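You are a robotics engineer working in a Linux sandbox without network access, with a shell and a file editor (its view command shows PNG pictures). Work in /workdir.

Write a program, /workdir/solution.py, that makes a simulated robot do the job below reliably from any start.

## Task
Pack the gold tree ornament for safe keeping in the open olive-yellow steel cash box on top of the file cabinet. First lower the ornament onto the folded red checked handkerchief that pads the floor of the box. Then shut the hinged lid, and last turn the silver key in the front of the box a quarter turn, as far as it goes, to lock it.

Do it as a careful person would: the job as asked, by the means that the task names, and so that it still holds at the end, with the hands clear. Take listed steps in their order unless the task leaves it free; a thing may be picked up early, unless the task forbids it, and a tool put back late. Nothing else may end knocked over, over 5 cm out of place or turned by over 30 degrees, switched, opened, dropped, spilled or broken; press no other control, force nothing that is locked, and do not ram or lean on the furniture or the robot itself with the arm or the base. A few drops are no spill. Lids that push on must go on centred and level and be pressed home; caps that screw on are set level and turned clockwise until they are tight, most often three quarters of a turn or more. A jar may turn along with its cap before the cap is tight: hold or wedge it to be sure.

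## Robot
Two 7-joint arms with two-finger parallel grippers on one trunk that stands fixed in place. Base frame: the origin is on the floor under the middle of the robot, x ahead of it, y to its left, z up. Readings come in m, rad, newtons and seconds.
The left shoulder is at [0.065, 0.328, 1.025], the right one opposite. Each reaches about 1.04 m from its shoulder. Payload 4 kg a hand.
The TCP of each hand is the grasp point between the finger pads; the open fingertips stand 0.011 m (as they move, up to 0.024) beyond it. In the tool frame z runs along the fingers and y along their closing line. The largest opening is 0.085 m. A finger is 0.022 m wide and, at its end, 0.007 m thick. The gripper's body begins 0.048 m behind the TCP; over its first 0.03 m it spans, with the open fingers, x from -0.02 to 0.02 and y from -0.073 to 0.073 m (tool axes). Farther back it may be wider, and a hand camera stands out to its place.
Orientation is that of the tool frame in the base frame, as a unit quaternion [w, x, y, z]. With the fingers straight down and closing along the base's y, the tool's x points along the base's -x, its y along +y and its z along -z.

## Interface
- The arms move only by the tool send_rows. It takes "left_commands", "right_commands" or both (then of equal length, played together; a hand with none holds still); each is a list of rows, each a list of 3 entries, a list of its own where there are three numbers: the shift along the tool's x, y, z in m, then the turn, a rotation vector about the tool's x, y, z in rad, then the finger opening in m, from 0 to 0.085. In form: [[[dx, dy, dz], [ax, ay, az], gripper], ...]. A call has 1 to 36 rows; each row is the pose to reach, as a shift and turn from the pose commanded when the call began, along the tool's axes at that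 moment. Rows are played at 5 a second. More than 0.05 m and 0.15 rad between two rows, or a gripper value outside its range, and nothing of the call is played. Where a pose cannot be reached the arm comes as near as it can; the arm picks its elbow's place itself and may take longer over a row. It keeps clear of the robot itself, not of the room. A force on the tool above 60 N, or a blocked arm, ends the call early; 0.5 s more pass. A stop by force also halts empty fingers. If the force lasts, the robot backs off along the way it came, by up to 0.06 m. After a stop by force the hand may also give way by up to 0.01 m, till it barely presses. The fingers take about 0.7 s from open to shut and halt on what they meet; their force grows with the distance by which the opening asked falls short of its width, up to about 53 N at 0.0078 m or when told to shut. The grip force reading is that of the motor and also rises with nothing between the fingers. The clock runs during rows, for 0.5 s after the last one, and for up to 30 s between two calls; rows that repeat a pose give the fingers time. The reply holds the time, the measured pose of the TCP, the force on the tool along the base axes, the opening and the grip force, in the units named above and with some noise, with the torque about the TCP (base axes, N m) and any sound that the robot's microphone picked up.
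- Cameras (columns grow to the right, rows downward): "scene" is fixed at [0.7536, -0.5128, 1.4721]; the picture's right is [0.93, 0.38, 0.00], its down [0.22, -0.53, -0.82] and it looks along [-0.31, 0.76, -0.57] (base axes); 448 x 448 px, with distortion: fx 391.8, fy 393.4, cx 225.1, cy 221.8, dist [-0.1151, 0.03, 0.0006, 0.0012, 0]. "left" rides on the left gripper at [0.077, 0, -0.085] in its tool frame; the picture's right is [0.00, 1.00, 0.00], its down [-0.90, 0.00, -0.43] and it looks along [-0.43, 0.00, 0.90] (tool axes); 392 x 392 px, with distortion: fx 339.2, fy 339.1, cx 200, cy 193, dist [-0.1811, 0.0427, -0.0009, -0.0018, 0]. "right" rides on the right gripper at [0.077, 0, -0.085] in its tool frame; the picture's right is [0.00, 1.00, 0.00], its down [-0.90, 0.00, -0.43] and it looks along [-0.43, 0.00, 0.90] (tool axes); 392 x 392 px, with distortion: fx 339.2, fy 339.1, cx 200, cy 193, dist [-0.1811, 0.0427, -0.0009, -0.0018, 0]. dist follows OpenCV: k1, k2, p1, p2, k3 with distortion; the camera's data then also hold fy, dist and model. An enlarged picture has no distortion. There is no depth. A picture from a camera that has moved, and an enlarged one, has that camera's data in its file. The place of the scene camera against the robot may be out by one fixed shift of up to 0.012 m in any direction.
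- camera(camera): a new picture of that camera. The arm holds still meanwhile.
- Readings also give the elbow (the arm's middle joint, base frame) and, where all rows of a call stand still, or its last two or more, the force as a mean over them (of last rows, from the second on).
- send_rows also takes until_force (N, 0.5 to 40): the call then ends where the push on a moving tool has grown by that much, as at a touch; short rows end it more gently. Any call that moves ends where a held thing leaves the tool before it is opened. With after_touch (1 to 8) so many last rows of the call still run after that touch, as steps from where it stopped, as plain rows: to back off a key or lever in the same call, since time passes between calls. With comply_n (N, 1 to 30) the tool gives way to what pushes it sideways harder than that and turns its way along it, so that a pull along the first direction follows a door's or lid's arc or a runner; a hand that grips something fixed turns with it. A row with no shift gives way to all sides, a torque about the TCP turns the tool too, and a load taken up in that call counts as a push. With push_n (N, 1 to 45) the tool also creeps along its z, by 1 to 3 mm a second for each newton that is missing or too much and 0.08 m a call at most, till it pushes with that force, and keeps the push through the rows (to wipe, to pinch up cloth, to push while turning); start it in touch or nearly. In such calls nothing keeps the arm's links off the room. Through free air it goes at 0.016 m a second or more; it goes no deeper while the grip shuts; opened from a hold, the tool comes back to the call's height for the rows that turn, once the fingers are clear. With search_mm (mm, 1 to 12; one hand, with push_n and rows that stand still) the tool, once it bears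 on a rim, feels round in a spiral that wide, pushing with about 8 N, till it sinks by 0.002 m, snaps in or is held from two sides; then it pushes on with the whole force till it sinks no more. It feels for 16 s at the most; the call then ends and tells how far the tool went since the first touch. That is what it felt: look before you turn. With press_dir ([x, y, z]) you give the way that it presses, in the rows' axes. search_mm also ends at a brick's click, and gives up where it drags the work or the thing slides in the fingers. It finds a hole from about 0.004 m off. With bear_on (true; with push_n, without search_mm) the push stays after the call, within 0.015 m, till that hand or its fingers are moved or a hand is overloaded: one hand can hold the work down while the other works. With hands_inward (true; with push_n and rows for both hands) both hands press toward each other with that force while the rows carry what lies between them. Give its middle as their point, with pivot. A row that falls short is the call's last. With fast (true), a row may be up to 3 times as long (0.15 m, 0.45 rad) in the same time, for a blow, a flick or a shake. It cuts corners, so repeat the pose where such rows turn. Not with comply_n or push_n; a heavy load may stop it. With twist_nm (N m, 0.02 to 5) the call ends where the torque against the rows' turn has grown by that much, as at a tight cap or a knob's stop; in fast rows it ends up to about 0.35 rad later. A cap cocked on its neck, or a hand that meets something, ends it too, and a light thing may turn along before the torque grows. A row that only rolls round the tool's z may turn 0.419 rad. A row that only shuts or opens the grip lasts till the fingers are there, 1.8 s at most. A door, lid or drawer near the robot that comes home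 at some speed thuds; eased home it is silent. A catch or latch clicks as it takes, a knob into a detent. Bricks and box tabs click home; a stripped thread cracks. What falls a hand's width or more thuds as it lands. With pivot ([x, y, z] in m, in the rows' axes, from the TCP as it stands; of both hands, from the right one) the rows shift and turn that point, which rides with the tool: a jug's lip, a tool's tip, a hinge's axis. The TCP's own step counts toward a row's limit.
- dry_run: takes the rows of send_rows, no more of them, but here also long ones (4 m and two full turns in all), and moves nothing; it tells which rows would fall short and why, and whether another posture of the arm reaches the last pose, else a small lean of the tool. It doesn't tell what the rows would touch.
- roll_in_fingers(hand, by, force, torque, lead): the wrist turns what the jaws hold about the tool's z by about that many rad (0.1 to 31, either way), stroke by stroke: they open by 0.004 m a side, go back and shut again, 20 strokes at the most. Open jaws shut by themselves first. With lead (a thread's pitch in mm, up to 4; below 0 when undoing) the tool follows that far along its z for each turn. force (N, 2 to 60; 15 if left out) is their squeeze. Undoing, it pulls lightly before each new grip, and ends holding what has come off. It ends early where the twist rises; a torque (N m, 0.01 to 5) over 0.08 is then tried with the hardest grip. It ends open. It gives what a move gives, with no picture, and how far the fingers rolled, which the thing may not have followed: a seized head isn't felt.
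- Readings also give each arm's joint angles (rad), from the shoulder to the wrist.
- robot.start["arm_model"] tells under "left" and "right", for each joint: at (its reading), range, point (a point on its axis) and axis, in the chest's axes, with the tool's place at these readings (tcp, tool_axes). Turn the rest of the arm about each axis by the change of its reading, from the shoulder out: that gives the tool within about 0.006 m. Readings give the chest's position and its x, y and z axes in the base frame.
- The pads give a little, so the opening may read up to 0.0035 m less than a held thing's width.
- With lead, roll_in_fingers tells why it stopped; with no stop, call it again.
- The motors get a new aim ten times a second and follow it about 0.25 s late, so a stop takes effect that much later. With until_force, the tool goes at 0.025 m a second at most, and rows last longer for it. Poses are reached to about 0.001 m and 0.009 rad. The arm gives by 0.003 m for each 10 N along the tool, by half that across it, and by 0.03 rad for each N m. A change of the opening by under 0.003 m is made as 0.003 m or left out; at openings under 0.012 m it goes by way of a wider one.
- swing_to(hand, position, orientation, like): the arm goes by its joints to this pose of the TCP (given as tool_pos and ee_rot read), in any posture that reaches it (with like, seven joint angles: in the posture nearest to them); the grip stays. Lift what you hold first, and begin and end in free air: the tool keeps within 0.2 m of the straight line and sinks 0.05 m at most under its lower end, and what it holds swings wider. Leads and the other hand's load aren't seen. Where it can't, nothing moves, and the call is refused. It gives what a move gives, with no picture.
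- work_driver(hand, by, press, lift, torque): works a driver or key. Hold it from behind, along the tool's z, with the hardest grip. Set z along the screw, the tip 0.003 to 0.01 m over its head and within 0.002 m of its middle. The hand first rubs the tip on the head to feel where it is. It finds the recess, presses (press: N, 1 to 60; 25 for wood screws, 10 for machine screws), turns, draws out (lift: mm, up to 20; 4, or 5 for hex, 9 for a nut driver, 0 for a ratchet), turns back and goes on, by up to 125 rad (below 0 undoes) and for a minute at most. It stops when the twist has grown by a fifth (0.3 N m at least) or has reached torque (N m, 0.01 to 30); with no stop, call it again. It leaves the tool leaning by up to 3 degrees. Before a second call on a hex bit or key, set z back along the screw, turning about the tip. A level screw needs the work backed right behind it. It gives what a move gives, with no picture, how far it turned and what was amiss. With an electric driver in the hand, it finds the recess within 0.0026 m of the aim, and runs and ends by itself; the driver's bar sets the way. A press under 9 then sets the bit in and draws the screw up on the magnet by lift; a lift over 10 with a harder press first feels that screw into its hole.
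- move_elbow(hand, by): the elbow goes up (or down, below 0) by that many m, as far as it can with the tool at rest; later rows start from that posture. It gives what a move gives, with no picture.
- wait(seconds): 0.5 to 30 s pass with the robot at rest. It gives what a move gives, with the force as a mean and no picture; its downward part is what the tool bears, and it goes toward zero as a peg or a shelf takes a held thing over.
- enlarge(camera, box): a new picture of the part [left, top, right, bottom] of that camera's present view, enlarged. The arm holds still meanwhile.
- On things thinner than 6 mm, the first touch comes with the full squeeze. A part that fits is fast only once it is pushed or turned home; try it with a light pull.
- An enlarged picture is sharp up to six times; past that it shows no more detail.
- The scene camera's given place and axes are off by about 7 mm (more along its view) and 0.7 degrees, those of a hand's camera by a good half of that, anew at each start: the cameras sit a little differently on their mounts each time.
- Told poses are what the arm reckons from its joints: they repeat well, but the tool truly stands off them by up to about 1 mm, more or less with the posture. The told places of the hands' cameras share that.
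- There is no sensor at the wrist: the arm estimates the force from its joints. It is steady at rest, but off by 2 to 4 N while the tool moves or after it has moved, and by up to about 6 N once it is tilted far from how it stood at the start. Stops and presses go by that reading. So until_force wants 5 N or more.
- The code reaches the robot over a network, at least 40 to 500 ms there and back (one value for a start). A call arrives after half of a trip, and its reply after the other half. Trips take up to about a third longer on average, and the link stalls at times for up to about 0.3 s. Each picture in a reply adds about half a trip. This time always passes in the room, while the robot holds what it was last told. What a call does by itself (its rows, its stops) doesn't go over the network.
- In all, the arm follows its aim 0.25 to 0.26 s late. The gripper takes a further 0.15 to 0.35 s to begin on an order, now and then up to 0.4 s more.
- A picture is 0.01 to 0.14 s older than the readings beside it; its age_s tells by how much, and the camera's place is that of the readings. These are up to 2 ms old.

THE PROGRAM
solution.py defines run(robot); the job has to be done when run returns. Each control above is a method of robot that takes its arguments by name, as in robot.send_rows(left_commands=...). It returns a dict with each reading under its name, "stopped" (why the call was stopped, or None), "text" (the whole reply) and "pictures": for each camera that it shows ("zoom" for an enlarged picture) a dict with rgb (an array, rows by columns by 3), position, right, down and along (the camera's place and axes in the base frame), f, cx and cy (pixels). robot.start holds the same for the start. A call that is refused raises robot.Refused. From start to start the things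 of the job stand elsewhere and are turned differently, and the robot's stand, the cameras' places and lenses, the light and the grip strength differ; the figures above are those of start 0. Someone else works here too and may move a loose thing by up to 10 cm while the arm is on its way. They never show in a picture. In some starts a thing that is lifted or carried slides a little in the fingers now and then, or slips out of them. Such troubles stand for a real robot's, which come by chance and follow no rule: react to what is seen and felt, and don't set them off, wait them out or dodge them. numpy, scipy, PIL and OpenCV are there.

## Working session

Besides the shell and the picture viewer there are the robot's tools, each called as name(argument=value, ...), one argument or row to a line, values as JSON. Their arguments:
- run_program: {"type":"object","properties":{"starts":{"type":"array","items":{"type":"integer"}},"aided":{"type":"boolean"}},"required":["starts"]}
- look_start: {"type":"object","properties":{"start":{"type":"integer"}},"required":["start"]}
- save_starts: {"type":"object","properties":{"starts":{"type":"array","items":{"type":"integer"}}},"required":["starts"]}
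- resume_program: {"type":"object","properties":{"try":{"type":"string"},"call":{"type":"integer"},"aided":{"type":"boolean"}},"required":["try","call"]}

Start 0 reads:
clock: 0.0
left_tool_pos: [0.359, 0.2873, 1.1997]
left_ee_rot: [0.0, 0.0, 1.0, 0.0]
left_contact_force: [0.0, 0.0, 0.0]
left_ft_torque: [0.0, 0.0, 0.0]
left_grip_width: 0.0851
left_gripper_force: 0.1
left_joint angles: [2.011, -0.471, 1.145, 1.405, 0.452, 1.908, 2.389]
left_elbow: [0.147, 0.494, 1.4023]
right_tool_pos: [0.3632, -0.098, 1.1483]
right_ee_rot: [0.0, 0.0, 1.0, 0.0]
right_contact_force: [0.0, 0.0, 0.0]
right_ft_torque: [0.0, 0.0, 0.0]
right_grip_width: 0.0851
right_gripper_force: 0.0
right_joint angles: [0.6, 0.164, -0.063, 1.349, 0.01, 1.627, 2.482]
right_elbow: [0.1199, -0.2959, 1.44]
chest position: [-0.0002, 0.0001, 1.0251]
chest axes: [[1.0, 0.0, 0.0], [0.0, 1.0, 0.0], [0.0, 0.0, 1.0]]
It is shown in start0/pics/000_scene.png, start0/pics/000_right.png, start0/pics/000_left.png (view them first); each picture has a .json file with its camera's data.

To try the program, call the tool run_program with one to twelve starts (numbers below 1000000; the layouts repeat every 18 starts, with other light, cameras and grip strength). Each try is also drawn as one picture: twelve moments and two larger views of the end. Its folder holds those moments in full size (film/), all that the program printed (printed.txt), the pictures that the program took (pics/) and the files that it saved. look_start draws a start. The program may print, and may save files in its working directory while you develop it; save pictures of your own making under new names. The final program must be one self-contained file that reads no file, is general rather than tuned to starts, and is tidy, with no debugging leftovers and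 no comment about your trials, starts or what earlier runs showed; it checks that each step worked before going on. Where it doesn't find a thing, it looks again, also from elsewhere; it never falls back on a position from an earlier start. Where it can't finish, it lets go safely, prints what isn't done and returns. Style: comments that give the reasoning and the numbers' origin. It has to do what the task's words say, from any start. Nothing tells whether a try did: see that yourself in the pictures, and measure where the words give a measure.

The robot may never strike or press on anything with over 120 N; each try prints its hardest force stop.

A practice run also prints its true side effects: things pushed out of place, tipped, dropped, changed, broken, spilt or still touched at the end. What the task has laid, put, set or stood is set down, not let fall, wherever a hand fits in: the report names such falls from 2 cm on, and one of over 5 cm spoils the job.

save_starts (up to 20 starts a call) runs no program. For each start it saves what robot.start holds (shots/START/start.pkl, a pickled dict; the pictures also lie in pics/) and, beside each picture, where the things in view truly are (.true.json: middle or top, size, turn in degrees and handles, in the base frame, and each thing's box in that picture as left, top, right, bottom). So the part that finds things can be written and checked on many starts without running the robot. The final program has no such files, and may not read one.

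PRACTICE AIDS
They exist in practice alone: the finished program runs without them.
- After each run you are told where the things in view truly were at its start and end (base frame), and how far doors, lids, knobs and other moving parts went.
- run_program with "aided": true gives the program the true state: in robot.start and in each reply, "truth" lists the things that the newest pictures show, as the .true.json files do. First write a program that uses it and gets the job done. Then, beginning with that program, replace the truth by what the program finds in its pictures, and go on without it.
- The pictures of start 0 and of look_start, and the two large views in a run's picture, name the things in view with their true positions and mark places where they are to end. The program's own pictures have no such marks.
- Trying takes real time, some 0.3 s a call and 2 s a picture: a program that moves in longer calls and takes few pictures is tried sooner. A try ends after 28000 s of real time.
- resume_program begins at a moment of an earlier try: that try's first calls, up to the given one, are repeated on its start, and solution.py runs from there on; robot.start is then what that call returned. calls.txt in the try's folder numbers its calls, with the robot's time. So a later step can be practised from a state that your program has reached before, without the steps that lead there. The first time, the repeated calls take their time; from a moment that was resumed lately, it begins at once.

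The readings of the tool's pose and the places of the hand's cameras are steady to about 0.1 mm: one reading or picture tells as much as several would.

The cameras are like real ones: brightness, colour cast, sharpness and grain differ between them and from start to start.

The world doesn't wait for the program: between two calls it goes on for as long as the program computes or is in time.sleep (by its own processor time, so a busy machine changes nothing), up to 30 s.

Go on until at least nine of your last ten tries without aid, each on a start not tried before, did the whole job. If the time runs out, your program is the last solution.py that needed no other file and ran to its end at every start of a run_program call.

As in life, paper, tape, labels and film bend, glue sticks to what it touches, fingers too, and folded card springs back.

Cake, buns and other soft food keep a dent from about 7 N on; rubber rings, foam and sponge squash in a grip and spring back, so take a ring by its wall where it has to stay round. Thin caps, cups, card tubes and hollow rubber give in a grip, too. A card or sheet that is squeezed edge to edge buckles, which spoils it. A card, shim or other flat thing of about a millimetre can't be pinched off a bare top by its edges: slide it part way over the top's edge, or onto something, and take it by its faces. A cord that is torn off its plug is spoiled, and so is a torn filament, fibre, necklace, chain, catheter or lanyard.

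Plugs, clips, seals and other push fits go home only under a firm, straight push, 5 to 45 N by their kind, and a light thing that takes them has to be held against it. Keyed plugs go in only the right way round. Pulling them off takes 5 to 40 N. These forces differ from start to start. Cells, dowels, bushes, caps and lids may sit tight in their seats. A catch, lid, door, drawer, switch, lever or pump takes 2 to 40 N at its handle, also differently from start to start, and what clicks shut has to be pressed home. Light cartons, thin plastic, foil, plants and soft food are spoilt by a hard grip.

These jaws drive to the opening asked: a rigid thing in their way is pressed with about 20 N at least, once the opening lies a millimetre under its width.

```bash
cd /workdir; ls -laR . | head -50; cat start0/pics/*.json; nproc; free -g; python3 -c "import cv2, scipy, numpy, sys; print(cv2.__version__, scipy.__version__, numpy.__version__, sys.version)"
```

```text
.:
total 16
drwxr-xr-x  4 agent agent 4096 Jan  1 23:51 .
drwxr-xr-x 22 root  root  4096 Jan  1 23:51 ..
drwxr-xr-x  2 agent agent 4096 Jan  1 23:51 pics
drwxr-xr-x  3 agent agent 4096 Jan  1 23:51 start0

./pics:
total 8
drwxr-xr-x 2 agent agent 4096 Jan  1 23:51 .
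drwxr-xr-x 4 agent agent 4096 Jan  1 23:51 ..

./start0:
total 12
drwxr-xr-x 3 agent agent 4096 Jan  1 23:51 .
drwxr-xr-x 4 agent agent 4096 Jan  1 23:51 ..
drwxr-xr-x 2 agent agent 4096 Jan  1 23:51 pics

./start0/pics:
total 724
drwxr-xr-x 2 agent agent   4096 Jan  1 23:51 .
drwxr-xr-x 3 agent agent   4096 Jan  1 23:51 ..
-rw-r--r-- 1 agent agent    274 Jan  1  1970 000_left.json
-rw-r--r-- 1 agent agent 180632 Jan  1  1970 000_left.png
-rw-r--r-- 1 agent agent    275 Jan  1  1970 000_right.json
-rw-r--r-- 1 agent agent 212267 Jan  1  1970 000_right.png
-rw-r--r-- 1 agent agent    272 Jan  1  1970 000_scene.json
-rw-r--r-- 1 agent agent 322384 Jan  1  1970 000_scene.png
{"position": [0.2833, 0.2864, 1.2839], "right": [-0.0012, 1.0, 0.0002], "down": [0.9033, 0.001, 0.4291], "along": [0.4291, 0.0007, -0.9033], "f": 339.2, "cx": 200.0, "cy": 193.0, "fy": 339.1, "dist": [-0.1811, 0.0427, -0.0009, -0.0018, 0], "model": "radial", "age_s": 0.108}{"position": [0.287, -0.0983, 1.2321], "right": [-0.0019, 1.0, 0.0004], "down": [0.9031, 0.0016, 0.4294], "along": [0.4294, 0.0011, -0.9031], "f": 339.2, "cx": 200.0, "cy": 193.0, "fy": 339.1, "dist": [-0.1811, 0.0427, -0.0009, -0.0018, 0], "model": "radial", "age_s": 0.098}{"position": [0.7536, -0.5128, 1.4721], "right": [0.925, 0.3798, 0.0], "down": [0.217, -0.5285, -0.8207], "along": [-0.3117, 0.7592, -0.5714], "f": 391.8, "cx": 225.1, "cy": 221.8, "fy": 393.4, "dist": [-0.1151, 0.03, 0.0006, 0.0012, 0], "model": "radial", "age_s": 0.109}2
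               total        used        free      shared  buff/cache   available
Mem:               3           0           3           0           0           3
Swap:              0           0           0
4.12.0 1.16.1 2.3.5 3.13.15 (main, Aug  5 2026, 12:25:43) [GCC 15.3.0]
```

View /workdir/start0/pics/000_scene.png

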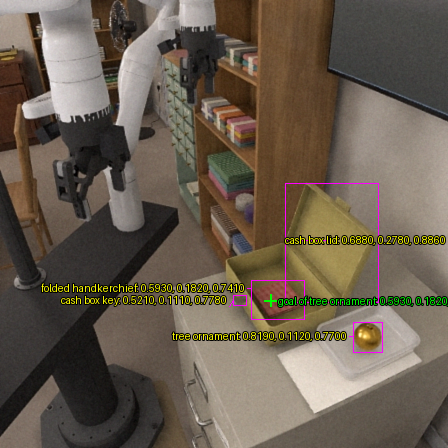

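View /workdir/start0/pics/000_right.png

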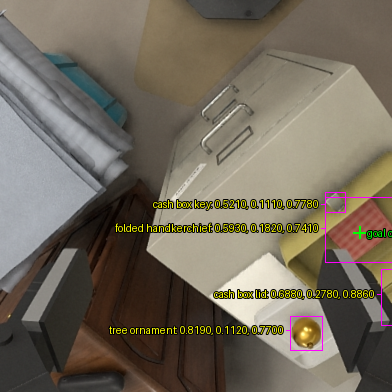

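View /workdir/start0/pics/000_left.png

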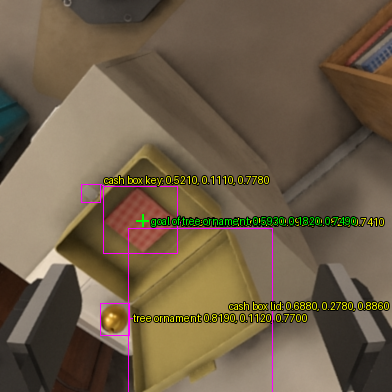

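save_starts(
  starts=[0,1,2,3,4,5,6,7,8,9,10,11,12,13,14,15,16,17],
)

```text
shots/0: start.pkl, pics/000_scene.true.json, pics/000_right.true.json, pics/000_left.true.json
shots/1: start.pkl, pics/000_scene.true.json, pics/000_right.true.json, pics/000_left.true.json
shots/2: start.pkl, pics/000_scene.true.json, pics/000_right.true.json, pics/000_left.true.json
shots/3: start.pkl, pics/000_scene.true.json, pics/000_right.true.json, pics/000_left.true.json
shots/4: start.pkl, pics/000_scene.true.json, pics/000_right.true.json, pics/000_left.true.json
shots/5: start.pkl, pics/000_scene.true.json, pics/000_right.true.json, pics/000_left.true.json
shots/6: start.pkl, pics/000_scene.true.json, pics/000_right.true.json, pics/000_left.true.json
shots/7: start.pkl, pics/000_scene.true.json, pics/000_right.true.json, pics/000_left.true.json
shots/8: start.pkl, pics/000_scene.true.json, pics/000_right.true.json, pics/000_left.true.json
shots/9: start.pkl, pics/000_scene.true.json, pics/000_right.true.json, pics/000_left.true.json
shots/10: start.pkl, pics/000_scene.true.json, pics/000_right.true.json, pics/000_left.true.json
shots/11: start.pkl, pics/000_scene.true.json, pics/000_right.true.json, pics/000_left.true.json
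shots/12: start.pkl, pics/000_scene.true.json, pics/000_right.true.json, pics/000_left.true.json
shots/13: start.pkl, pics/000_scene.true.json, pics/000_right.true.json, pics/000_left.true.json
shots/14: start.pkl, pics/000_scene.true.json, pics/000_right.true.json, pics/000_left.true.json
shots/15: start.pkl, pics/000_scene.true.json, pics/000_right.true.json, pics/000_left.true.json
shots/16: start.pkl, pics/000_scene.true.json, pics/000_right.true.json, pics/000_left.true.json
shots/17: start.pkl, pics/000_scene.true.json, pics/000_right.true.json, pics/000_left.true.json
```

```bash
cd /workdir; ls -R shots/0; cat shots/0/pics/*.true.json; python3 -c "
import pickle
s=pickle.load(open('shots/0/start.pkl','rb'))
for k,v in s.items():
    if k=='pictures':
        for c,p in v.items(): print(c,{a:(b.shape if a=='rgb' else b) for a,b in p.items()})
    else: print(k,repr(v))
"
```

```text
shots/0:
pics
start.pkl

shots/0/pics:
000_left.json
000_left.png
000_left.true.json
000_right.json
000_right.png
000_right.true.json
000_scene.json
000_scene.png
000_scene.true.json
{"time_s": 0.0, "things": [{"name": "tree ornament", "centre": [0.819, 0.112, 0.77], "size": [0.062, 0.062, 0.058], "yaw": -135.0, "tilt": 0, "foot_top_z": [0.741, 0.799], "box": [100, 303, 129, 335]}, {"name": "folded handkerchief", "centre": [0.593, 0.182, 0.741], "size": [0.1, 0.1, 0.009], "yaw": -135.0, "tilt": 0, "foot_top_z": [0.737, 0.746], "box": [103, 186, 177, 253]}, {"name": "cash box lid", "centre": [0.688, 0.278, 0.886], "handles": [[0.705, 0.295, 0.98]], "moves": "turns", "axis": [-0.71, 0.71, 0.0], "pivot": [0.656, 0.246, 0.803], "now": 105.0, "shut_open": [0.0, 105.0], "box": [128, 228, 272, 399]}, {"name": "cash box key", "centre": [0.521, 0.111, 0.778], "handles": [[0.515, 0.105, 0.778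]], "moves": "turns", "axis": [0.71, 0.71, 0.0], "pivot": [0.529, 0.119, 0.778], "now": 90.0, "shut_open": [0.0, 90.0], "box": [81, 184, 100, 202]}]}{"time_s": 0.0, "things": [{"name": "tree ornament", "centre": [0.819, 0.112, 0.77], "size": [0.062, 0.062, 0.058], "yaw": -135.0, "tilt": 0, "foot_top_z": [0.741, 0.799], "box": [290, 316, 322, 350]}, {"name": "folded handkerchief", "centre": [0.593, 0.182, 0.741], "size": [0.1, 0.1, 0.009], "yaw": -135.0, "tilt": 0, "foot_top_z": [0.737, 0.746], "box": [325, 197, 395, 262]}, {"name": "cash box lid", "centre": [0.688, 0.278, 0.886], "handles": [[0.705, 0.295, 0.98]], "moves": "turns", "axis": [-0.71, 0.71, 0.0], "pivot": [0.656, 0.246, 0.803], "now": 105.0, "shut_open": [0.0, 105.0], "box": [381, 269, 412, 325]}, {"name": "cash box key", "centre": [0.521, 0.111, 0.778], "handles": [[0.515, 0.105, 0.778]], "moves": "turns", "axis": [0.71, 0.71, 0.0], "pivot": [0.529, 0.119, 0.778], "now": 90.0, "shut_open": [0.0, 90.0], "box": [325, 192, 345, 212]}]}{"time_s": 0.0, "things": [{"name": "tree ornament", "centre": [0.819, 0.112, 0.77], "size": [0.062, 0.062, 0.058], "yaw": -135.0, "tilt": 0, "foot_top_z": [0.741, 0.799], "box": [353, 322, 382, 352]}, {"name": "folded handkerchief", "centre": [0.593, 0.182, 0.741], "size": [0.1, 0.1, 0.009], "yaw": -135.0, "tilt": 0, "foot_top_z": [0.737, 0.746], "box": [251, 280, 304, 319]}, {"name": "cash box lid", "centre": [0.688, 0.278, 0.886], "handles": [[0.705, 0.295, 0.98]], "moves": "turns", "axis": [-0.71, 0.71, 0.0], "pivot": [0.656, 0.246, 0.803], "now": 105.0, "shut_open": [0.0, 105.0], "box": [285, 183, 378, 302]}, {"name": "cash box key", "centre": [0.521, 0.111, 0.778], "handles": [[0.515, 0.105, 0.778]], "moves": "turns", "axis": [0.71, 0.71, 0.0], "pivot": [0.529, 0.119, 0.778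], "now": 90.0, "shut_open": [0.0, 90.0], "box": [233, 295, 246, 305]}]}stopped None
text 'clock: 0.0\nleft_tool_pos: [0.359, 0.2873, 1.1997]\nleft_ee_rot: [0.0, 0.0, 1.0, 0.0]\nleft_contact_force: [0.0, 0.0, 0.0]\nleft_ft_torque: [0.0, 0.0, 0.0]\nleft_grip_width: 0.0851\nleft_gripper_force: 0.1\nleft_joint angles: [2.011, -0.471, 1.145, 1.405, 0.452, 1.908, 2.389]\nleft_elbow: [0.147, 0.494, 1.4023]\nright_tool_pos: [0.3632, -0.098, 1.1483]\nright_ee_rot: [0.0, 0.0, 1.0, 0.0]\nright_contact_force: [0.0, 0.0, 0.0]\nright_ft_torque: [0.0, 0.0, 0.0]\nright_grip_width: 0.0851\nright_gripper_force: 0.0\nright_joint angles: [0.6, 0.164, -0.063, 1.349, 0.01, 1.627, 2.482]\nright_elbow: [0.1199, -0.2959, 1.44]\nchest position: [-0.0002, 0.0001, 1.0251]\nchest axes: [[1.0, 0.0, 0.0], [0.0, 1.0, 0.0], [0.0, 0.0, 1.0]]'
clock 0.0
left_tool_pos [0.359, 0.2873, 1.1997]
left_ee_rot [0.0, 0.0, 1.0, 0.0]
left_contact_force [0.0, 0.0, 0.0]
left_ft_torque [0.0, 0.0, 0.0]
left_grip_width 0.0851
left_gripper_force 0.1
left_joint angles [2.011, -0.471, 1.145, 1.405, 0.452, 1.908, 2.389]
left_elbow [0.147, 0.494, 1.4023]
right_tool_pos [0.3632, -0.098, 1.1483]
right_ee_rot [0.0, 0.0, 1.0, 0.0]
right_contact_force [0.0, 0.0, 0.0]
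right_ft_torque [0.0, 0.0, 0.0]
right_grip_width 0.0851
right_gripper_force 0.0
right_joint angles [0.6, 0.164, -0.063, 1.349, 0.01, 1.627, 2.482]
right_elbow [0.1199, -0.2959, 1.44]
chest position [-0.0002, 0.0001, 1.0251]
chest axes [[1.0, 0.0, 0.0], [0.0, 1.0, 0.0], [0.0, 0.0, 1.0]]
scene {'position': array([ 0.7536, -0.5128,  1.4721]), 'right': array([0.925 , 0.3798, 0.    ]), 'down': array([ 0.217 , -0.5285, -0.8207]), 'along': array([-0.3117,  0.7592, -0.5714]), 'f': 391.8, 'cx': 225.1, 'cy': 221.8, 'fy': 393.4, 'dist': array([-0.1151,  0.03  ,  0.0006,  0.0012,  0.    ]), 'model': 'radial', 'age_s': 0.109, 'rgb': (448, 448, 3)}
right {'position': array([ 0.287 , -0.0983,  1.2321]), 'right': array([-1.9e-03,  1.0e+00,  4.0e-04]), 'down': array([0.9031, 0.0016, 0.4294]), 'along': array([ 0.4294,  0.0011, -0.9031]), 'f': 339.2, 'cx': 200.0, 'cy': 193.0, 'fy': 339.1, 'dist': array([-0.1811,  0.0427, -0.0009, -0.0018,  0.    ]), 'model': 'radial', 'age_s': 0.098, 'rgb': (392, 392, 3)}
left {'position': array([0.2833, 0.2864, 1.2839]), 'right': array([-1.2e-03,  1.0e+00,  2.0e-04]), 'down': array([0.9033, 0.001 , 0.4291]), 'along': array([ 4.291e-01,  7.000e-04, -9.033e-01]), 'f': 339.2, 'cx': 200.0, 'cy': 193.0, 'fy': 339.1, 'dist': array([-0.1811,  0.0427, -0.0009, -0.0018,  0.    ]), 'model': 'radial', 'age_s': 0.108, 'rgb': (392, 392, 3)}
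arm_model {'left': {'at': [2.01149, -0.47037, 1.14459, 1.40586, 0.45221, 1.90817, 2.3897], 'range': [[-3.05433, 3.05433], [-2.19911, 2.19911], [-3.05433, 3.05433], [0.03491, 2.53073], [-3.05433, 3.05433], [-2.04204, 2.04204], [-3.05433, 3.05433]], 'point': [[0.06, 0.33, -0.1284], [0.0649, 0.3277, 0.0], [0.1113, 0.4112, 0.1875], [0.1474, 0.4939, 0.3777], [0.2864, 0.356, 0.4493], [0.3593, 0.2876, 0.4844], [0.3591, 0.2874, 0.317]], 'axis': [[0.0, 0.0, -1.0], [0.9045, -0.4266, 0.0], [0.1933, 0.4099, 0.8914], [0.7201, 0.5578, -0.4127], [0.6891, -0.6446, 0.3312], [0.6832, 0.7302, -0.0004], [-0.0002, -0.0004, -1.0]], 'slides': [False, False, False, False, False, False, False], 'tcp': [0.3591, 0.2874, 0.1749], 'tool_axes': [[-1.0, 0.0003, 0.0002], [0.0003, 1.0, -0.0004], [-0.0002, -0.0004, -1.0]]}, 'right': {'at': [0.60004, 0.16476, -0.06213, 1.34984, 0.0103, 1.62734, 2.48151], 'range': [[-3.05433, 3.05433], [-2.19911, 2.19911], [-3.05433, 3.05433], [0.03491, 2.53073], [-3.05433, 3.05433], [-2.04204, 2.04204], [-3.05433, 3.05433]], 'point': [[0.06, -0.33, -0.1284], [0.063, -0.3344, 0.0], [0.0951, -0.3202, 0.2075], [0.1197, -0.2957, 0.4151], [0.2801, -0.163, 0.4269], [0.3635, -0.0979, 0.4329], [0.3633, -0.0978, 0.2655]], 'axis': [[0.0, 0.0, 1.0], [-0.5647, 0.8253, 0.0], [-0.1354, -0.0926, -0.9865], [-0.6141, 0.7892, 0.0102], [-0.7883, -0.6127, -0.0564], [-0.6137, 0.7896, 0.0], [0.0001, 0.0001, 1.0]], 'slides': [False, False, False, False, False, False, False], 'tcp': [0.3633, -0.0978, 0.1234], 'tool_axes': [[-1.0, -0.0005, 0.0001], [-0.0005, 1.0, -0.0001], [-0.0001, -0.0001, -1.0]]}}
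```

```bash
cd /workdir; mkdir -p dev; cat > dev/overview.py <<'E'
import pickle, json, numpy as np, cv2
for cam in ['scene','left','right']:
    ims=[]
    for i in range(18):
        s=pickle.load(open(f'shots/{i}/start.pkl','rb'))
        im=s['pictures'][cam]['rgb'].copy()
        im=cv2.resize(im,(448,448))
        cv2.putText(im,str(i),(5,25),0,0.9,(0,255,0),2)
        ims.append(im)
    for h in range(2):
        g=np.vstack([np.hstack(ims[h*9+r*3:h*9+r*3+3]) for r in range(3)])
        cv2.imwrite(f'dev/ov_{cam}_{h}.png',g[:,:,::-1])
for i in range(18):
    s=pickle.load(open(f'shots/{i}/start.pkl','rb'))
    T={}
    for cam in ['scene','left','right']:
        for t in json.load(open(f'shots/{i}/pics/000_{cam}.true.json'))['things']:
            T.setdefault(t['name'],t)
    print(i,'L',s['left_tool_pos'],s['left_ee_rot'],'R',s['right_tool_pos'],s['right_ee_rot'],'chest',s['chest position'],'cam',s['pictures']['scene']['position'])
    for n,t in T.items():
        print('    ',n,{k:v for k,v in t.items() if k not in('name','box','moves')})
E
python3 dev/overview.py
```

```text
0 L [0.359, 0.2873, 1.1997] [0.0, 0.0, 1.0, 0.0] R [0.3632, -0.098, 1.1483] [0.0, 0.0, 1.0, 0.0] chest [-0.0002, 0.0001, 1.0251] cam [ 0.7536 -0.5128  1.4721]
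     tree ornament {'centre': [0.819, 0.112, 0.77], 'size': [0.062, 0.062, 0.058], 'yaw': -135.0, 'tilt': 0, 'foot_top_z': [0.741, 0.799]}
     folded handkerchief {'centre': [0.593, 0.182, 0.741], 'size': [0.1, 0.1, 0.009], 'yaw': -135.0, 'tilt': 0, 'foot_top_z': [0.737, 0.746]}
     cash box lid {'centre': [0.688, 0.278, 0.886], 'handles': [[0.705, 0.295, 0.98]], 'axis': [-0.71, 0.71, 0.0], 'pivot': [0.656, 0.246, 0.803], 'now': 105.0, 'shut_open': [0.0, 105.0]}
     cash box key {'centre': [0.521, 0.111, 0.778], 'handles': [[0.515, 0.105, 0.778]], 'axis': [0.71, 0.71, 0.0], 'pivot': [0.529, 0.119, 0.778], 'now': 90.0, 'shut_open': [0.0, 90.0]}
1 L [0.2966, 0.2318, 1.2259] [0.0, 0.0, 1.0, 0.001] R [0.4546, -0.0722, 1.0962] [0.0, 0.001, 1.0, 0.001] chest [0.0, -0.0002, 1.0248] cam [ 0.934  -0.7341  1.6674]
     tree ornament {'centre': [0.733, 0.096, 0.77], 'size': [0.062, 0.062, 0.058], 'yaw': -135.0, 'tilt': 0, 'foot_top_z': [0.741, 0.799]}
     folded handkerchief {'centre': [0.506, 0.167, 0.741], 'size': [0.1, 0.1, 0.009], 'yaw': -135.0, 'tilt': 0, 'foot_top_z': [0.737, 0.746]}
     cash box lid {'centre': [0.602, 0.263, 0.886], 'handles': [[0.619, 0.28, 0.98]], 'axis': [-0.71, 0.71, 0.0], 'pivot': [0.57, 0.231, 0.803], 'now': 105.0, 'shut_open': [0.0, 105.0]}
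     cash box key {'centre': [0.435, 0.095, 0.778], 'handles': [[0.429, 0.09, 0.778]], 'axis': [0.71, 0.71, 0.0], 'pivot': [0.443, 0.103, 0.778], 'now': 90.0, 'shut_open': [0.0, 90.0]}
     cash box {'centre': [0.506, 0.167, 0.768], 'size': [0.25, 0.18, 0.07], 'yaw': -45.0, 'tilt': 0, 'foot_top_z': [0.733, 0.803]}
2 L [0.4307, 0.3314, 1.1303] [0.0, 0.0, 1.0, 0.0] R [0.4539, -0.0688, 1.0955] [-0.001, -0.001, 1.0, 0.0] chest [-0.0002, -0.0001, 1.0247] cam [1.0217 0.138  1.4447]
     tree ornament {'centre': [0.684, 0.048, 0.77], 'size': [0.062, 0.062, 0.058], 'yaw': -135.0, 'tilt': 0, 'foot_top_z': [0.741, 0.799]}
     folded handkerchief {'centre': [0.457, 0.118, 0.741], 'size': [0.1, 0.1, 0.009], 'yaw': -135.0, 'tilt': 0, 'foot_top_z': [0.737, 0.746]}
     cash box lid {'centre': [0.553, 0.214, 0.886], 'handles': [[0.57, 0.231, 0.98]], 'axis': [-0.71, 0.71, 0.0], 'pivot': [0.521, 0.182, 0.803], 'now': 105.0, 'shut_open': [0.0, 105.0]}
     cash box key {'centre': [0.386, 0.047, 0.778], 'handles': [[0.38, 0.041, 0.778]], 'axis': [0.71, 0.71, 0.0], 'pivot': [0.394, 0.055, 0.778], 'now': 90.0, 'shut_open': [0.0, 90.0]}
     cash box {'centre': [0.457, 0.118, 0.768], 'size': [0.25, 0.18, 0.07], 'yaw': -45.0, 'tilt': 0, 'foot_top_z': [0.733, 0.803]}
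     writing pad {'centre': [0.658, 0.003, 0.735], 'size': [0.15, 0.28, 0.004], 'yaw': -45.0, 'tilt': 0, 'foot_top_z': [0.733, 0.737]}
     clear tray {'centre': [0.684, 0.048, 0.757], 'size': [0.13, 0.19, 0.04], 'yaw': -45.0, 'tilt': 0, 'foot_top_z': [0.737, 0.777]}
3 L [0.3686, 0.2748, 1.1541] [0.0, -0.001, 1.0, 0.0] R [0.4504, -0.0918, 1.1236] [0.0, 0.0, 1.0, 0.0] chest [0.0, 0.0, 1.0247] cam [ 1.1175 -0.2019  1.4337]
     tree ornament {'centre': [0.841, 0.134, 0.77], 'size': [0.062, 0.062, 0.058], 'yaw': -135.0, 'tilt': 0, 'foot_top_z': [0.741, 0.799]}
     folded handkerchief {'centre': [0.614, 0.204, 0.741], 'size': [0.1, 0.1, 0.009], 'yaw': -135.0, 'tilt': 0, 'foot_top_z': [0.737, 0.746]}
     cash box lid {'centre': [0.71, 0.3, 0.886], 'handles': [[0.727, 0.317, 0.98]], 'axis': [-0.71, 0.71, 0.0], 'pivot': [0.678, 0.268, 0.803], 'now': 105.0, 'shut_open': [0.0, 105.0]}
     cash box key {'centre': [0.543, 0.133, 0.778], 'handles': [[0.537, 0.127, 0.778]], 'axis': [0.71, 0.71, 0.0], 'pivot': [0.551, 0.141, 0.778], 'now': 90.0, 'shut_open': [0.0, 90.0]}
4 L [0.4004, 0.3679, 1.1585] [0.0, -0.001, 1.0, 0.0] R [0.3758, -0.017, 1.1271] [0.0, 0.001, 1.0, 0.001] chest [-0.0, -0.0001, 1.0249] cam [ 0.7977 -0.3577  1.5544]
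     tree ornament {'centre': [0.786, 0.149, 0.77], 'size': [0.062, 0.062, 0.058], 'yaw': -135.0, 'tilt': 0, 'foot_top_z': [0.741, 0.799]}
     folded handkerchief {'centre': [0.559, 0.22, 0.741], 'size': [0.1, 0.1, 0.009], 'yaw': -135.0, 'tilt': 0, 'foot_top_z': [0.737, 0.746]}
     cash box lid {'centre': [0.655, 0.316, 0.886], 'handles': [[0.672, 0.333, 0.98]], 'axis': [-0.71, 0.71, 0.0], 'pivot': [0.623, 0.284, 0.803], 'now': 105.0, 'shut_open': [0.0, 105.0]}
     cash box key {'centre': [0.488, 0.148, 0.778], 'handles': [[0.482, 0.143, 0.778]], 'axis': [0.71, 0.71, 0.0], 'pivot': [0.496, 0.156, 0.778], 'now': 90.0, 'shut_open': [0.0, 90.0]}
5 L [0.398, 0.2302, 1.1319] [0.001, 0.0, 1.0, -0.001] R [0.3673, -0.0812, 1.1377] [0.0, 0.0, 1.0, 0.0] chest [-0.0, 0.0, 1.0249] cam [ 0.9024 -0.3194  1.4901]
     tree ornament {'centre': [0.67, 0.034, 0.77], 'size': [0.062, 0.062, 0.058], 'yaw': -135.0, 'tilt': 0, 'foot_top_z': [0.741, 0.799]}
     folded handkerchief {'centre': [0.444, 0.105, 0.741], 'size': [0.1, 0.1, 0.009], 'yaw': -135.0, 'tilt': 0, 'foot_top_z': [0.737, 0.746]}
     cash box lid {'centre': [0.54, 0.2, 0.886], 'handles': [[0.557, 0.217, 0.98]], 'axis': [-0.71, 0.71, 0.0], 'pivot': [0.508, 0.168, 0.803], 'now': 105.0, 'shut_open': [0.0, 105.0]}
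     cash box key {'centre': [0.372, 0.033, 0.778], 'handles': [[0.367, 0.028, 0.778]], 'axis': [0.71, 0.71, 0.0], 'pivot': [0.38, 0.041, 0.778], 'now': 90.0, 'shut_open': [0.0, 90.0]}
     cash box {'centre': [0.444, 0.105, 0.768], 'size': [0.25, 0.18, 0.07], 'yaw': -45.0, 'tilt': 0, 'foot_top_z': [0.733, 0.803]}
6 L [0.3983, 0.2296, 1.1247] [0.0, 0.0, 1.0, 0.0] R [0.3708, -0.0644, 1.1937] [0.0, 0.002, 1.0, 0.0] chest [0.0, -0.0, 1.0247] cam [ 0.848  -0.2682  1.5838]
     tree ornament {'centre': [0.711, 0.075, 0.77], 'size': [0.062, 0.062, 0.058], 'yaw': -135.0, 'tilt': 0, 'foot_top_z': [0.741, 0.799]}
     folded handkerchief {'centre': [0.485, 0.146, 0.741], 'size': [0.1, 0.1, 0.009], 'yaw': -135.0, 'tilt': 0, 'foot_top_z': [0.737, 0.746]}
     cash box lid {'centre': [0.581, 0.241, 0.886], 'handles': [[0.598, 0.259, 0.98]], 'axis': [-0.71, 0.71, 0.0], 'pivot': [0.549, 0.209, 0.803], 'now': 105.0, 'shut_open': [0.0, 105.0]}
     cash box key {'centre': [0.413, 0.074, 0.778], 'handles': [[0.408, 0.069, 0.778]], 'axis': [0.71, 0.71, 0.0], 'pivot': [0.421, 0.082, 0.778], 'now': 90.0, 'shut_open': [0.0, 90.0]}
     cash box {'centre': [0.485, 0.146, 0.768], 'size': [0.25, 0.18, 0.07], 'yaw': -45.0, 'tilt': 0, 'foot_top_z': [0.733, 0.803]}
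7 L [0.3422, 0.307, 1.1834] [0.0, 0.0, 1.0, 0.0] R [0.3762, -0.0151, 1.1221] [0.0, 0.0, 1.0, 0.0] chest [-0.0002, 0.0002, 1.0247] cam [ 0.863  -0.4169  1.4794]
     tree ornament {'centre': [0.891, 0.184, 0.77], 'size': [0.062, 0.062, 0.058], 'yaw': -135.0, 'tilt': 0, 'foot_top_z': [0.741, 0.799]}
     folded handkerchief {'centre': [0.665, 0.255, 0.741], 'size': [0.1, 0.1, 0.009], 'yaw': -135.0, 'tilt': 0, 'foot_top_z': [0.737, 0.746]}
     cash box lid {'centre': [0.76, 0.35, 0.886], 'handles': [[0.777, 0.367, 0.98]], 'axis': [-0.71, 0.71, 0.0], 'pivot': [0.728, 0.318, 0.803], 'now': 105.0, 'shut_open': [0.0, 105.0]}
     cash box key {'centre': [0.593, 0.183, 0.778], 'handles': [[0.588, 0.178, 0.778]], 'axis': [0.71, 0.71, 0.0], 'pivot': [0.601, 0.191, 0.778], 'now': 90.0, 'shut_open': [0.0, 90.0]}
8 L [0.4216, 0.3435, 1.0958] [0.001, -0.001, 1.0, 0.0] R [0.3662, -0.0857, 1.191] [0.0, 0.0, 1.0, 0.0] chest [-0.0002, 0.0001, 1.0248] cam [ 0.8506 -0.2157  1.6391]
     tree ornament {'centre': [0.792, 0.085, 0.77], 'size': [0.062, 0.062, 0.058], 'yaw': -135.0, 'tilt': 0, 'foot_top_z': [0.741, 0.799]}
     folded handkerchief {'centre': [0.566, 0.156, 0.741], 'size': [0.1, 0.1, 0.009], 'yaw': -135.0, 'tilt': 0, 'foot_top_z': [0.737, 0.746]}
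     cash box lid {'centre': [0.661, 0.251, 0.886], 'handles': [[0.678, 0.268, 0.98]], 'axis': [-0.71, 0.71, 0.0], 'pivot': [0.629, 0.219, 0.803], 'now': 105.0, 'shut_open': [0.0, 105.0]}
     cash box key {'centre': [0.494, 0.084, 0.778], 'handles': [[0.489, 0.079, 0.778]], 'axis': [0.71, 0.71, 0.0], 'pivot': [0.502, 0.092, 0.778], 'now': 90.0, 'shut_open': [0.0, 90.0]}
     cash box {'centre': [0.566, 0.156, 0.768], 'size': [0.25, 0.18, 0.07], 'yaw': -45.0, 'tilt': 0, 'foot_top_z': [0.733, 0.803]}
9 L [0.3429, 0.1544, 1.1782] [-0.001, 0.0, 1.0, 0.0] R [0.4268, -0.1714, 1.1288] [0.0, 0.0, 1.0, 0.0] chest [0.0001, 0.0001, 1.0247] cam [ 0.6937 -0.4824  1.5754]
     tree ornament {'centre': [0.716, 0.009, 0.77], 'size': [0.062, 0.062, 0.058], 'yaw': -135.0, 'tilt': 0, 'foot_top_z': [0.741, 0.799]}
     folded handkerchief {'centre': [0.49, 0.08, 0.741], 'size': [0.1, 0.1, 0.009], 'yaw': -135.0, 'tilt': 0, 'foot_top_z': [0.737, 0.746]}
     cash box lid {'centre': [0.586, 0.176, 0.886], 'handles': [[0.603, 0.193, 0.98]], 'axis': [-0.71, 0.71, 0.0], 'pivot': [0.554, 0.144, 0.803], 'now': 105.0, 'shut_open': [0.0, 105.0]}
     cash box key {'centre': [0.418, 0.008, 0.778], 'handles': [[0.413, 0.003, 0.778]], 'axis': [0.71, 0.71, 0.0], 'pivot': [0.426, 0.016, 0.778], 'now': 90.0, 'shut_open': [0.0, 90.0]}
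10 L [0.3768, 0.2635, 1.1857] [0.0, 0.0, 1.0, 0.0] R [0.37, -0.0697, 1.1404] [0.0, -0.001, 1.0, 0.0] chest [-0.0001, -0.0, 1.0247] cam [ 1.1095 -0.3624  1.3761]
     tree ornament {'centre': [0.893, 0.115, 0.77], 'size': [0.062, 0.062, 0.058], 'yaw': -135.0, 'tilt': 0, 'foot_top_z': [0.741, 0.799]}
     folded handkerchief {'centre': [0.667, 0.186, 0.741], 'size': [0.1, 0.1, 0.009], 'yaw': -135.0, 'tilt': 0, 'foot_top_z': [0.737, 0.746]}
     cash box lid {'centre': [0.762, 0.282, 0.886], 'handles': [[0.779, 0.299, 0.98]], 'axis': [-0.71, 0.71, 0.0], 'pivot': [0.73, 0.25, 0.803], 'now': 105.0, 'shut_open': [0.0, 105.0]}
     cash box key {'centre': [0.595, 0.114, 0.778], 'handles': [[0.59, 0.109, 0.778]], 'axis': [0.71, 0.71, 0.0], 'pivot': [0.603, 0.122, 0.778], 'now': 90.0, 'shut_open': [0.0, 90.0]}
11 L [0.3954, 0.234, 1.1746] [0.001, 0.001, 1.0, 0.001] R [0.367, -0.0824, 1.1899] [0.0, 0.0, 1.0, 0.0] chest [-0.0001, -0.0, 1.025] cam [ 1.0836 -0.0452  1.5924]
     tree ornament {'centre': [0.897, 0.12, 0.77], 'size': [0.062, 0.062, 0.058], 'yaw': -135.0, 'tilt': 0, 'foot_top_z': [0.741, 0.799]}
     folded handkerchief {'centre': [0.671, 0.19, 0.741], 'size': [0.1, 0.1, 0.009], 'yaw': -135.0, 'tilt': 0, 'foot_top_z': [0.737, 0.746]}
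     cash box lid {'centre': [0.767, 0.286, 0.886], 'handles': [[0.784, 0.303, 0.98]], 'axis': [-0.71, 0.71, 0.0], 'pivot': [0.735, 0.254, 0.803], 'now': 105.0, 'shut_open': [0.0, 105.0]}
     cash box key {'centre': [0.599, 0.119, 0.778], 'handles': [[0.594, 0.113, 0.778]], 'axis': [0.71, 0.71, 0.0], 'pivot': [0.607, 0.127, 0.778], 'now': 90.0, 'shut_open': [0.0, 90.0]}
12 L [0.3938, 0.2366, 1.1398] [-0.002, -0.001, 1.0, -0.001] R [0.3565, -0.1205, 1.1694] [-0.001, 0.0, 1.0, 0.0] chest [0.0001, -0.0, 1.0249] cam [ 1.0068 -0.1972  1.5836]
     tree ornament {'centre': [0.851, 0.074, 0.77], 'size': [0.062, 0.062, 0.058], 'yaw': -135.0, 'tilt': 0, 'foot_top_z': [0.741, 0.799]}
     folded handkerchief {'centre': [0.625, 0.144, 0.741], 'size': [0.1, 0.1, 0.009], 'yaw': -135.0, 'tilt': 0, 'foot_top_z': [0.737, 0.746]}
     cash box lid {'centre': [0.721, 0.24, 0.886], 'handles': [[0.738, 0.257, 0.98]], 'axis': [-0.71, 0.71, 0.0], 'pivot': [0.689, 0.208, 0.803], 'now': 105.0, 'shut_open': [0.0, 105.0]}
     cash box key {'centre': [0.553, 0.073, 0.778], 'handles': [[0.548, 0.067, 0.778]], 'axis': [0.71, 0.71, 0.0], 'pivot': [0.561, 0.081, 0.778], 'now': 90.0, 'shut_open': [0.0, 90.0]}
13 L [0.3777, 0.2618, 1.1259] [0.001, 0.001, 1.0, 0.001] R [0.4428, -0.1247, 1.1202] [0.0, 0.0, 1.0, 0.0] chest [0.0002, 0.0, 1.0247] cam [ 0.9056 -0.3059  1.6026]
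     tree ornament {'centre': [0.884, 0.106, 0.77], 'size': [0.062, 0.062, 0.058], 'yaw': -135.0, 'tilt': 0, 'foot_top_z': [0.741, 0.799]}
     folded handkerchief {'centre': [0.658, 0.177, 0.741], 'size': [0.1, 0.1, 0.009], 'yaw': -135.0, 'tilt': 0, 'foot_top_z': [0.737, 0.746]}
     cash box lid {'centre': [0.753, 0.272, 0.886], 'handles': [[0.77, 0.29, 0.98]], 'axis': [-0.71, 0.71, 0.0], 'pivot': [0.721, 0.241, 0.803], 'now': 105.0, 'shut_open': [0.0, 105.0]}
     cash box key {'centre': [0.586, 0.105, 0.778], 'handles': [[0.581, 0.1, 0.778]], 'axis': [0.71, 0.71, 0.0], 'pivot': [0.594, 0.113, 0.778], 'now': 90.0, 'shut_open': [0.0, 90.0]}
14 L [0.3162, 0.2037, 1.205] [-0.001, 0.0, 1.0, 0.0] R [0.3718, -0.0578, 1.1324] [0.0, -0.001, 1.0, 0.0] chest [-0.0001, 0.0001, 1.0247] cam [ 0.9787 -0.5971  1.7632]
     tree ornament {'centre': [0.755, 0.119, 0.77], 'size': [0.062, 0.062, 0.058], 'yaw': -135.0, 'tilt': 0, 'foot_top_z': [0.741, 0.799]}
     folded handkerchief {'centre': [0.529, 0.19, 0.741], 'size': [0.1, 0.1, 0.009], 'yaw': -135.0, 'tilt': 0, 'foot_top_z': [0.737, 0.746]}
     cash box lid {'centre': [0.624, 0.285, 0.886], 'handles': [[0.642, 0.302, 0.98]], 'axis': [-0.71, 0.71, 0.0], 'pivot': [0.593, 0.253, 0.803], 'now': 105.0, 'shut_open': [0.0, 105.0]}
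     cash box key {'centre': [0.457, 0.118, 0.778], 'handles': [[0.452, 0.113, 0.778]], 'axis': [0.71, 0.71, 0.0], 'pivot': [0.465, 0.126, 0.778], 'now': 90.0, 'shut_open': [0.0, 90.0]}
15 L [0.375, 0.266, 1.1433] [0.0, 0.0, 1.0, 0.0] R [0.3596, -0.1109, 1.1843] [0.0, 0.0, 1.0, 0.0] chest [-0.0001, 0.0001, 1.0247] cam [ 1.1338 -0.6922  1.5762]
     tree ornament {'centre': [0.774, 0.067, 0.77], 'size': [0.062, 0.062, 0.058], 'yaw': -135.0, 'tilt': 0, 'foot_top_z': [0.741, 0.799]}
     folded handkerchief {'centre': [0.547, 0.137, 0.741], 'size': [0.1, 0.1, 0.009], 'yaw': -135.0, 'tilt': 0, 'foot_top_z': [0.737, 0.746]}
     cash box lid {'centre': [0.643, 0.233, 0.886], 'handles': [[0.66, 0.25, 0.98]], 'axis': [-0.71, 0.71, 0.0], 'pivot': [0.611, 0.201, 0.803], 'now': 105.0, 'shut_open': [0.0, 105.0]}
     cash box key {'centre': [0.476, 0.066, 0.778], 'handles': [[0.47, 0.06, 0.778]], 'axis': [0.71, 0.71, 0.0], 'pivot': [0.484, 0.074, 0.778], 'now': 90.0, 'shut_open': [0.0, 90.0]}
     cash box {'centre': [0.547, 0.137, 0.768], 'size': [0.25, 0.18, 0.07], 'yaw': -45.0, 'tilt': 0, 'foot_top_z': [0.733, 0.803]}
16 L [0.3963, 0.2347, 1.1273] [0.001, -0.002, 1.0, -0.001] R [0.4475, -0.1038, 1.0963] [0.0, -0.001, 1.0, 0.0] chest [0.0001, -0.0002, 1.0246] cam [ 0.94   -0.4888  1.3724]
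     tree ornament {'centre': [0.735, 0.028, 0.77], 'size': [0.062, 0.062, 0.058], 'yaw': -135.0, 'tilt': 0, 'foot_top_z': [0.741, 0.799]}
     folded handkerchief {'centre': [0.509, 0.099, 0.741], 'size': [0.1, 0.1, 0.009], 'yaw': -135.0, 'tilt': 0, 'foot_top_z': [0.737, 0.746]}
     cash box lid {'centre': [0.605, 0.195, 0.886], 'handles': [[0.622, 0.212, 0.98]], 'axis': [-0.71, 0.71, 0.0], 'pivot': [0.573, 0.163, 0.803], 'now': 105.0, 'shut_open': [0.0, 105.0]}
     cash box key {'centre': [0.438, 0.027, 0.778], 'handles': [[0.432, 0.022, 0.778]], 'axis': [0.71, 0.71, 0.0], 'pivot': [0.445, 0.035, 0.778], 'now': 90.0, 'shut_open': [0.0, 90.0]}
     cash box {'centre': [0.509, 0.099, 0.768], 'size': [0.25, 0.18, 0.07], 'yaw': -45.0, 'tilt': 0, 'foot_top_z': [0.733, 0.803]}
17 L [0.3142, 0.2056, 1.2174] [-0.002, 0.001, 1.0, 0.0] R [0.4292, -0.165, 1.0957] [0.0, 0.0, 1.0, 0.0] chest [-0.0, 0.0001, 1.0248] cam [1.0294 0.1335 1.482 ]
     tree ornament {'centre': [0.735, 0.028, 0.77], 'size': [0.062, 0.062, 0.058], 'yaw': -135.0, 'tilt': 0, 'foot_top_z': [0.741, 0.799]}
     folded handkerchief {'centre': [0.509, 0.099, 0.741], 'size': [0.1, 0.1, 0.009], 'yaw': -135.0, 'tilt': 0, 'foot_top_z': [0.737, 0.746]}
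     cash box lid {'centre': [0.605, 0.195, 0.886], 'handles': [[0.622, 0.212, 0.98]], 'axis': [-0.71, 0.71, 0.0], 'pivot': [0.573, 0.163, 0.803], 'now': 105.0, 'shut_open': [0.0, 105.0]}
     cash box key {'centre': [0.438, 0.027, 0.778], 'handles': [[0.432, 0.022, 0.778]], 'axis': [0.71, 0.71, 0.0], 'pivot': [0.445, 0.035, 0.778], 'now': 90.0, 'shut_open': [0.0, 90.0]}
     cash box {'centre': [0.509, 0.099, 0.768], 'size': [0.25, 0.18, 0.07], 'yaw': -45.0, 'tilt': 0, 'foot_top_z': [0.733, 0.803]}
```

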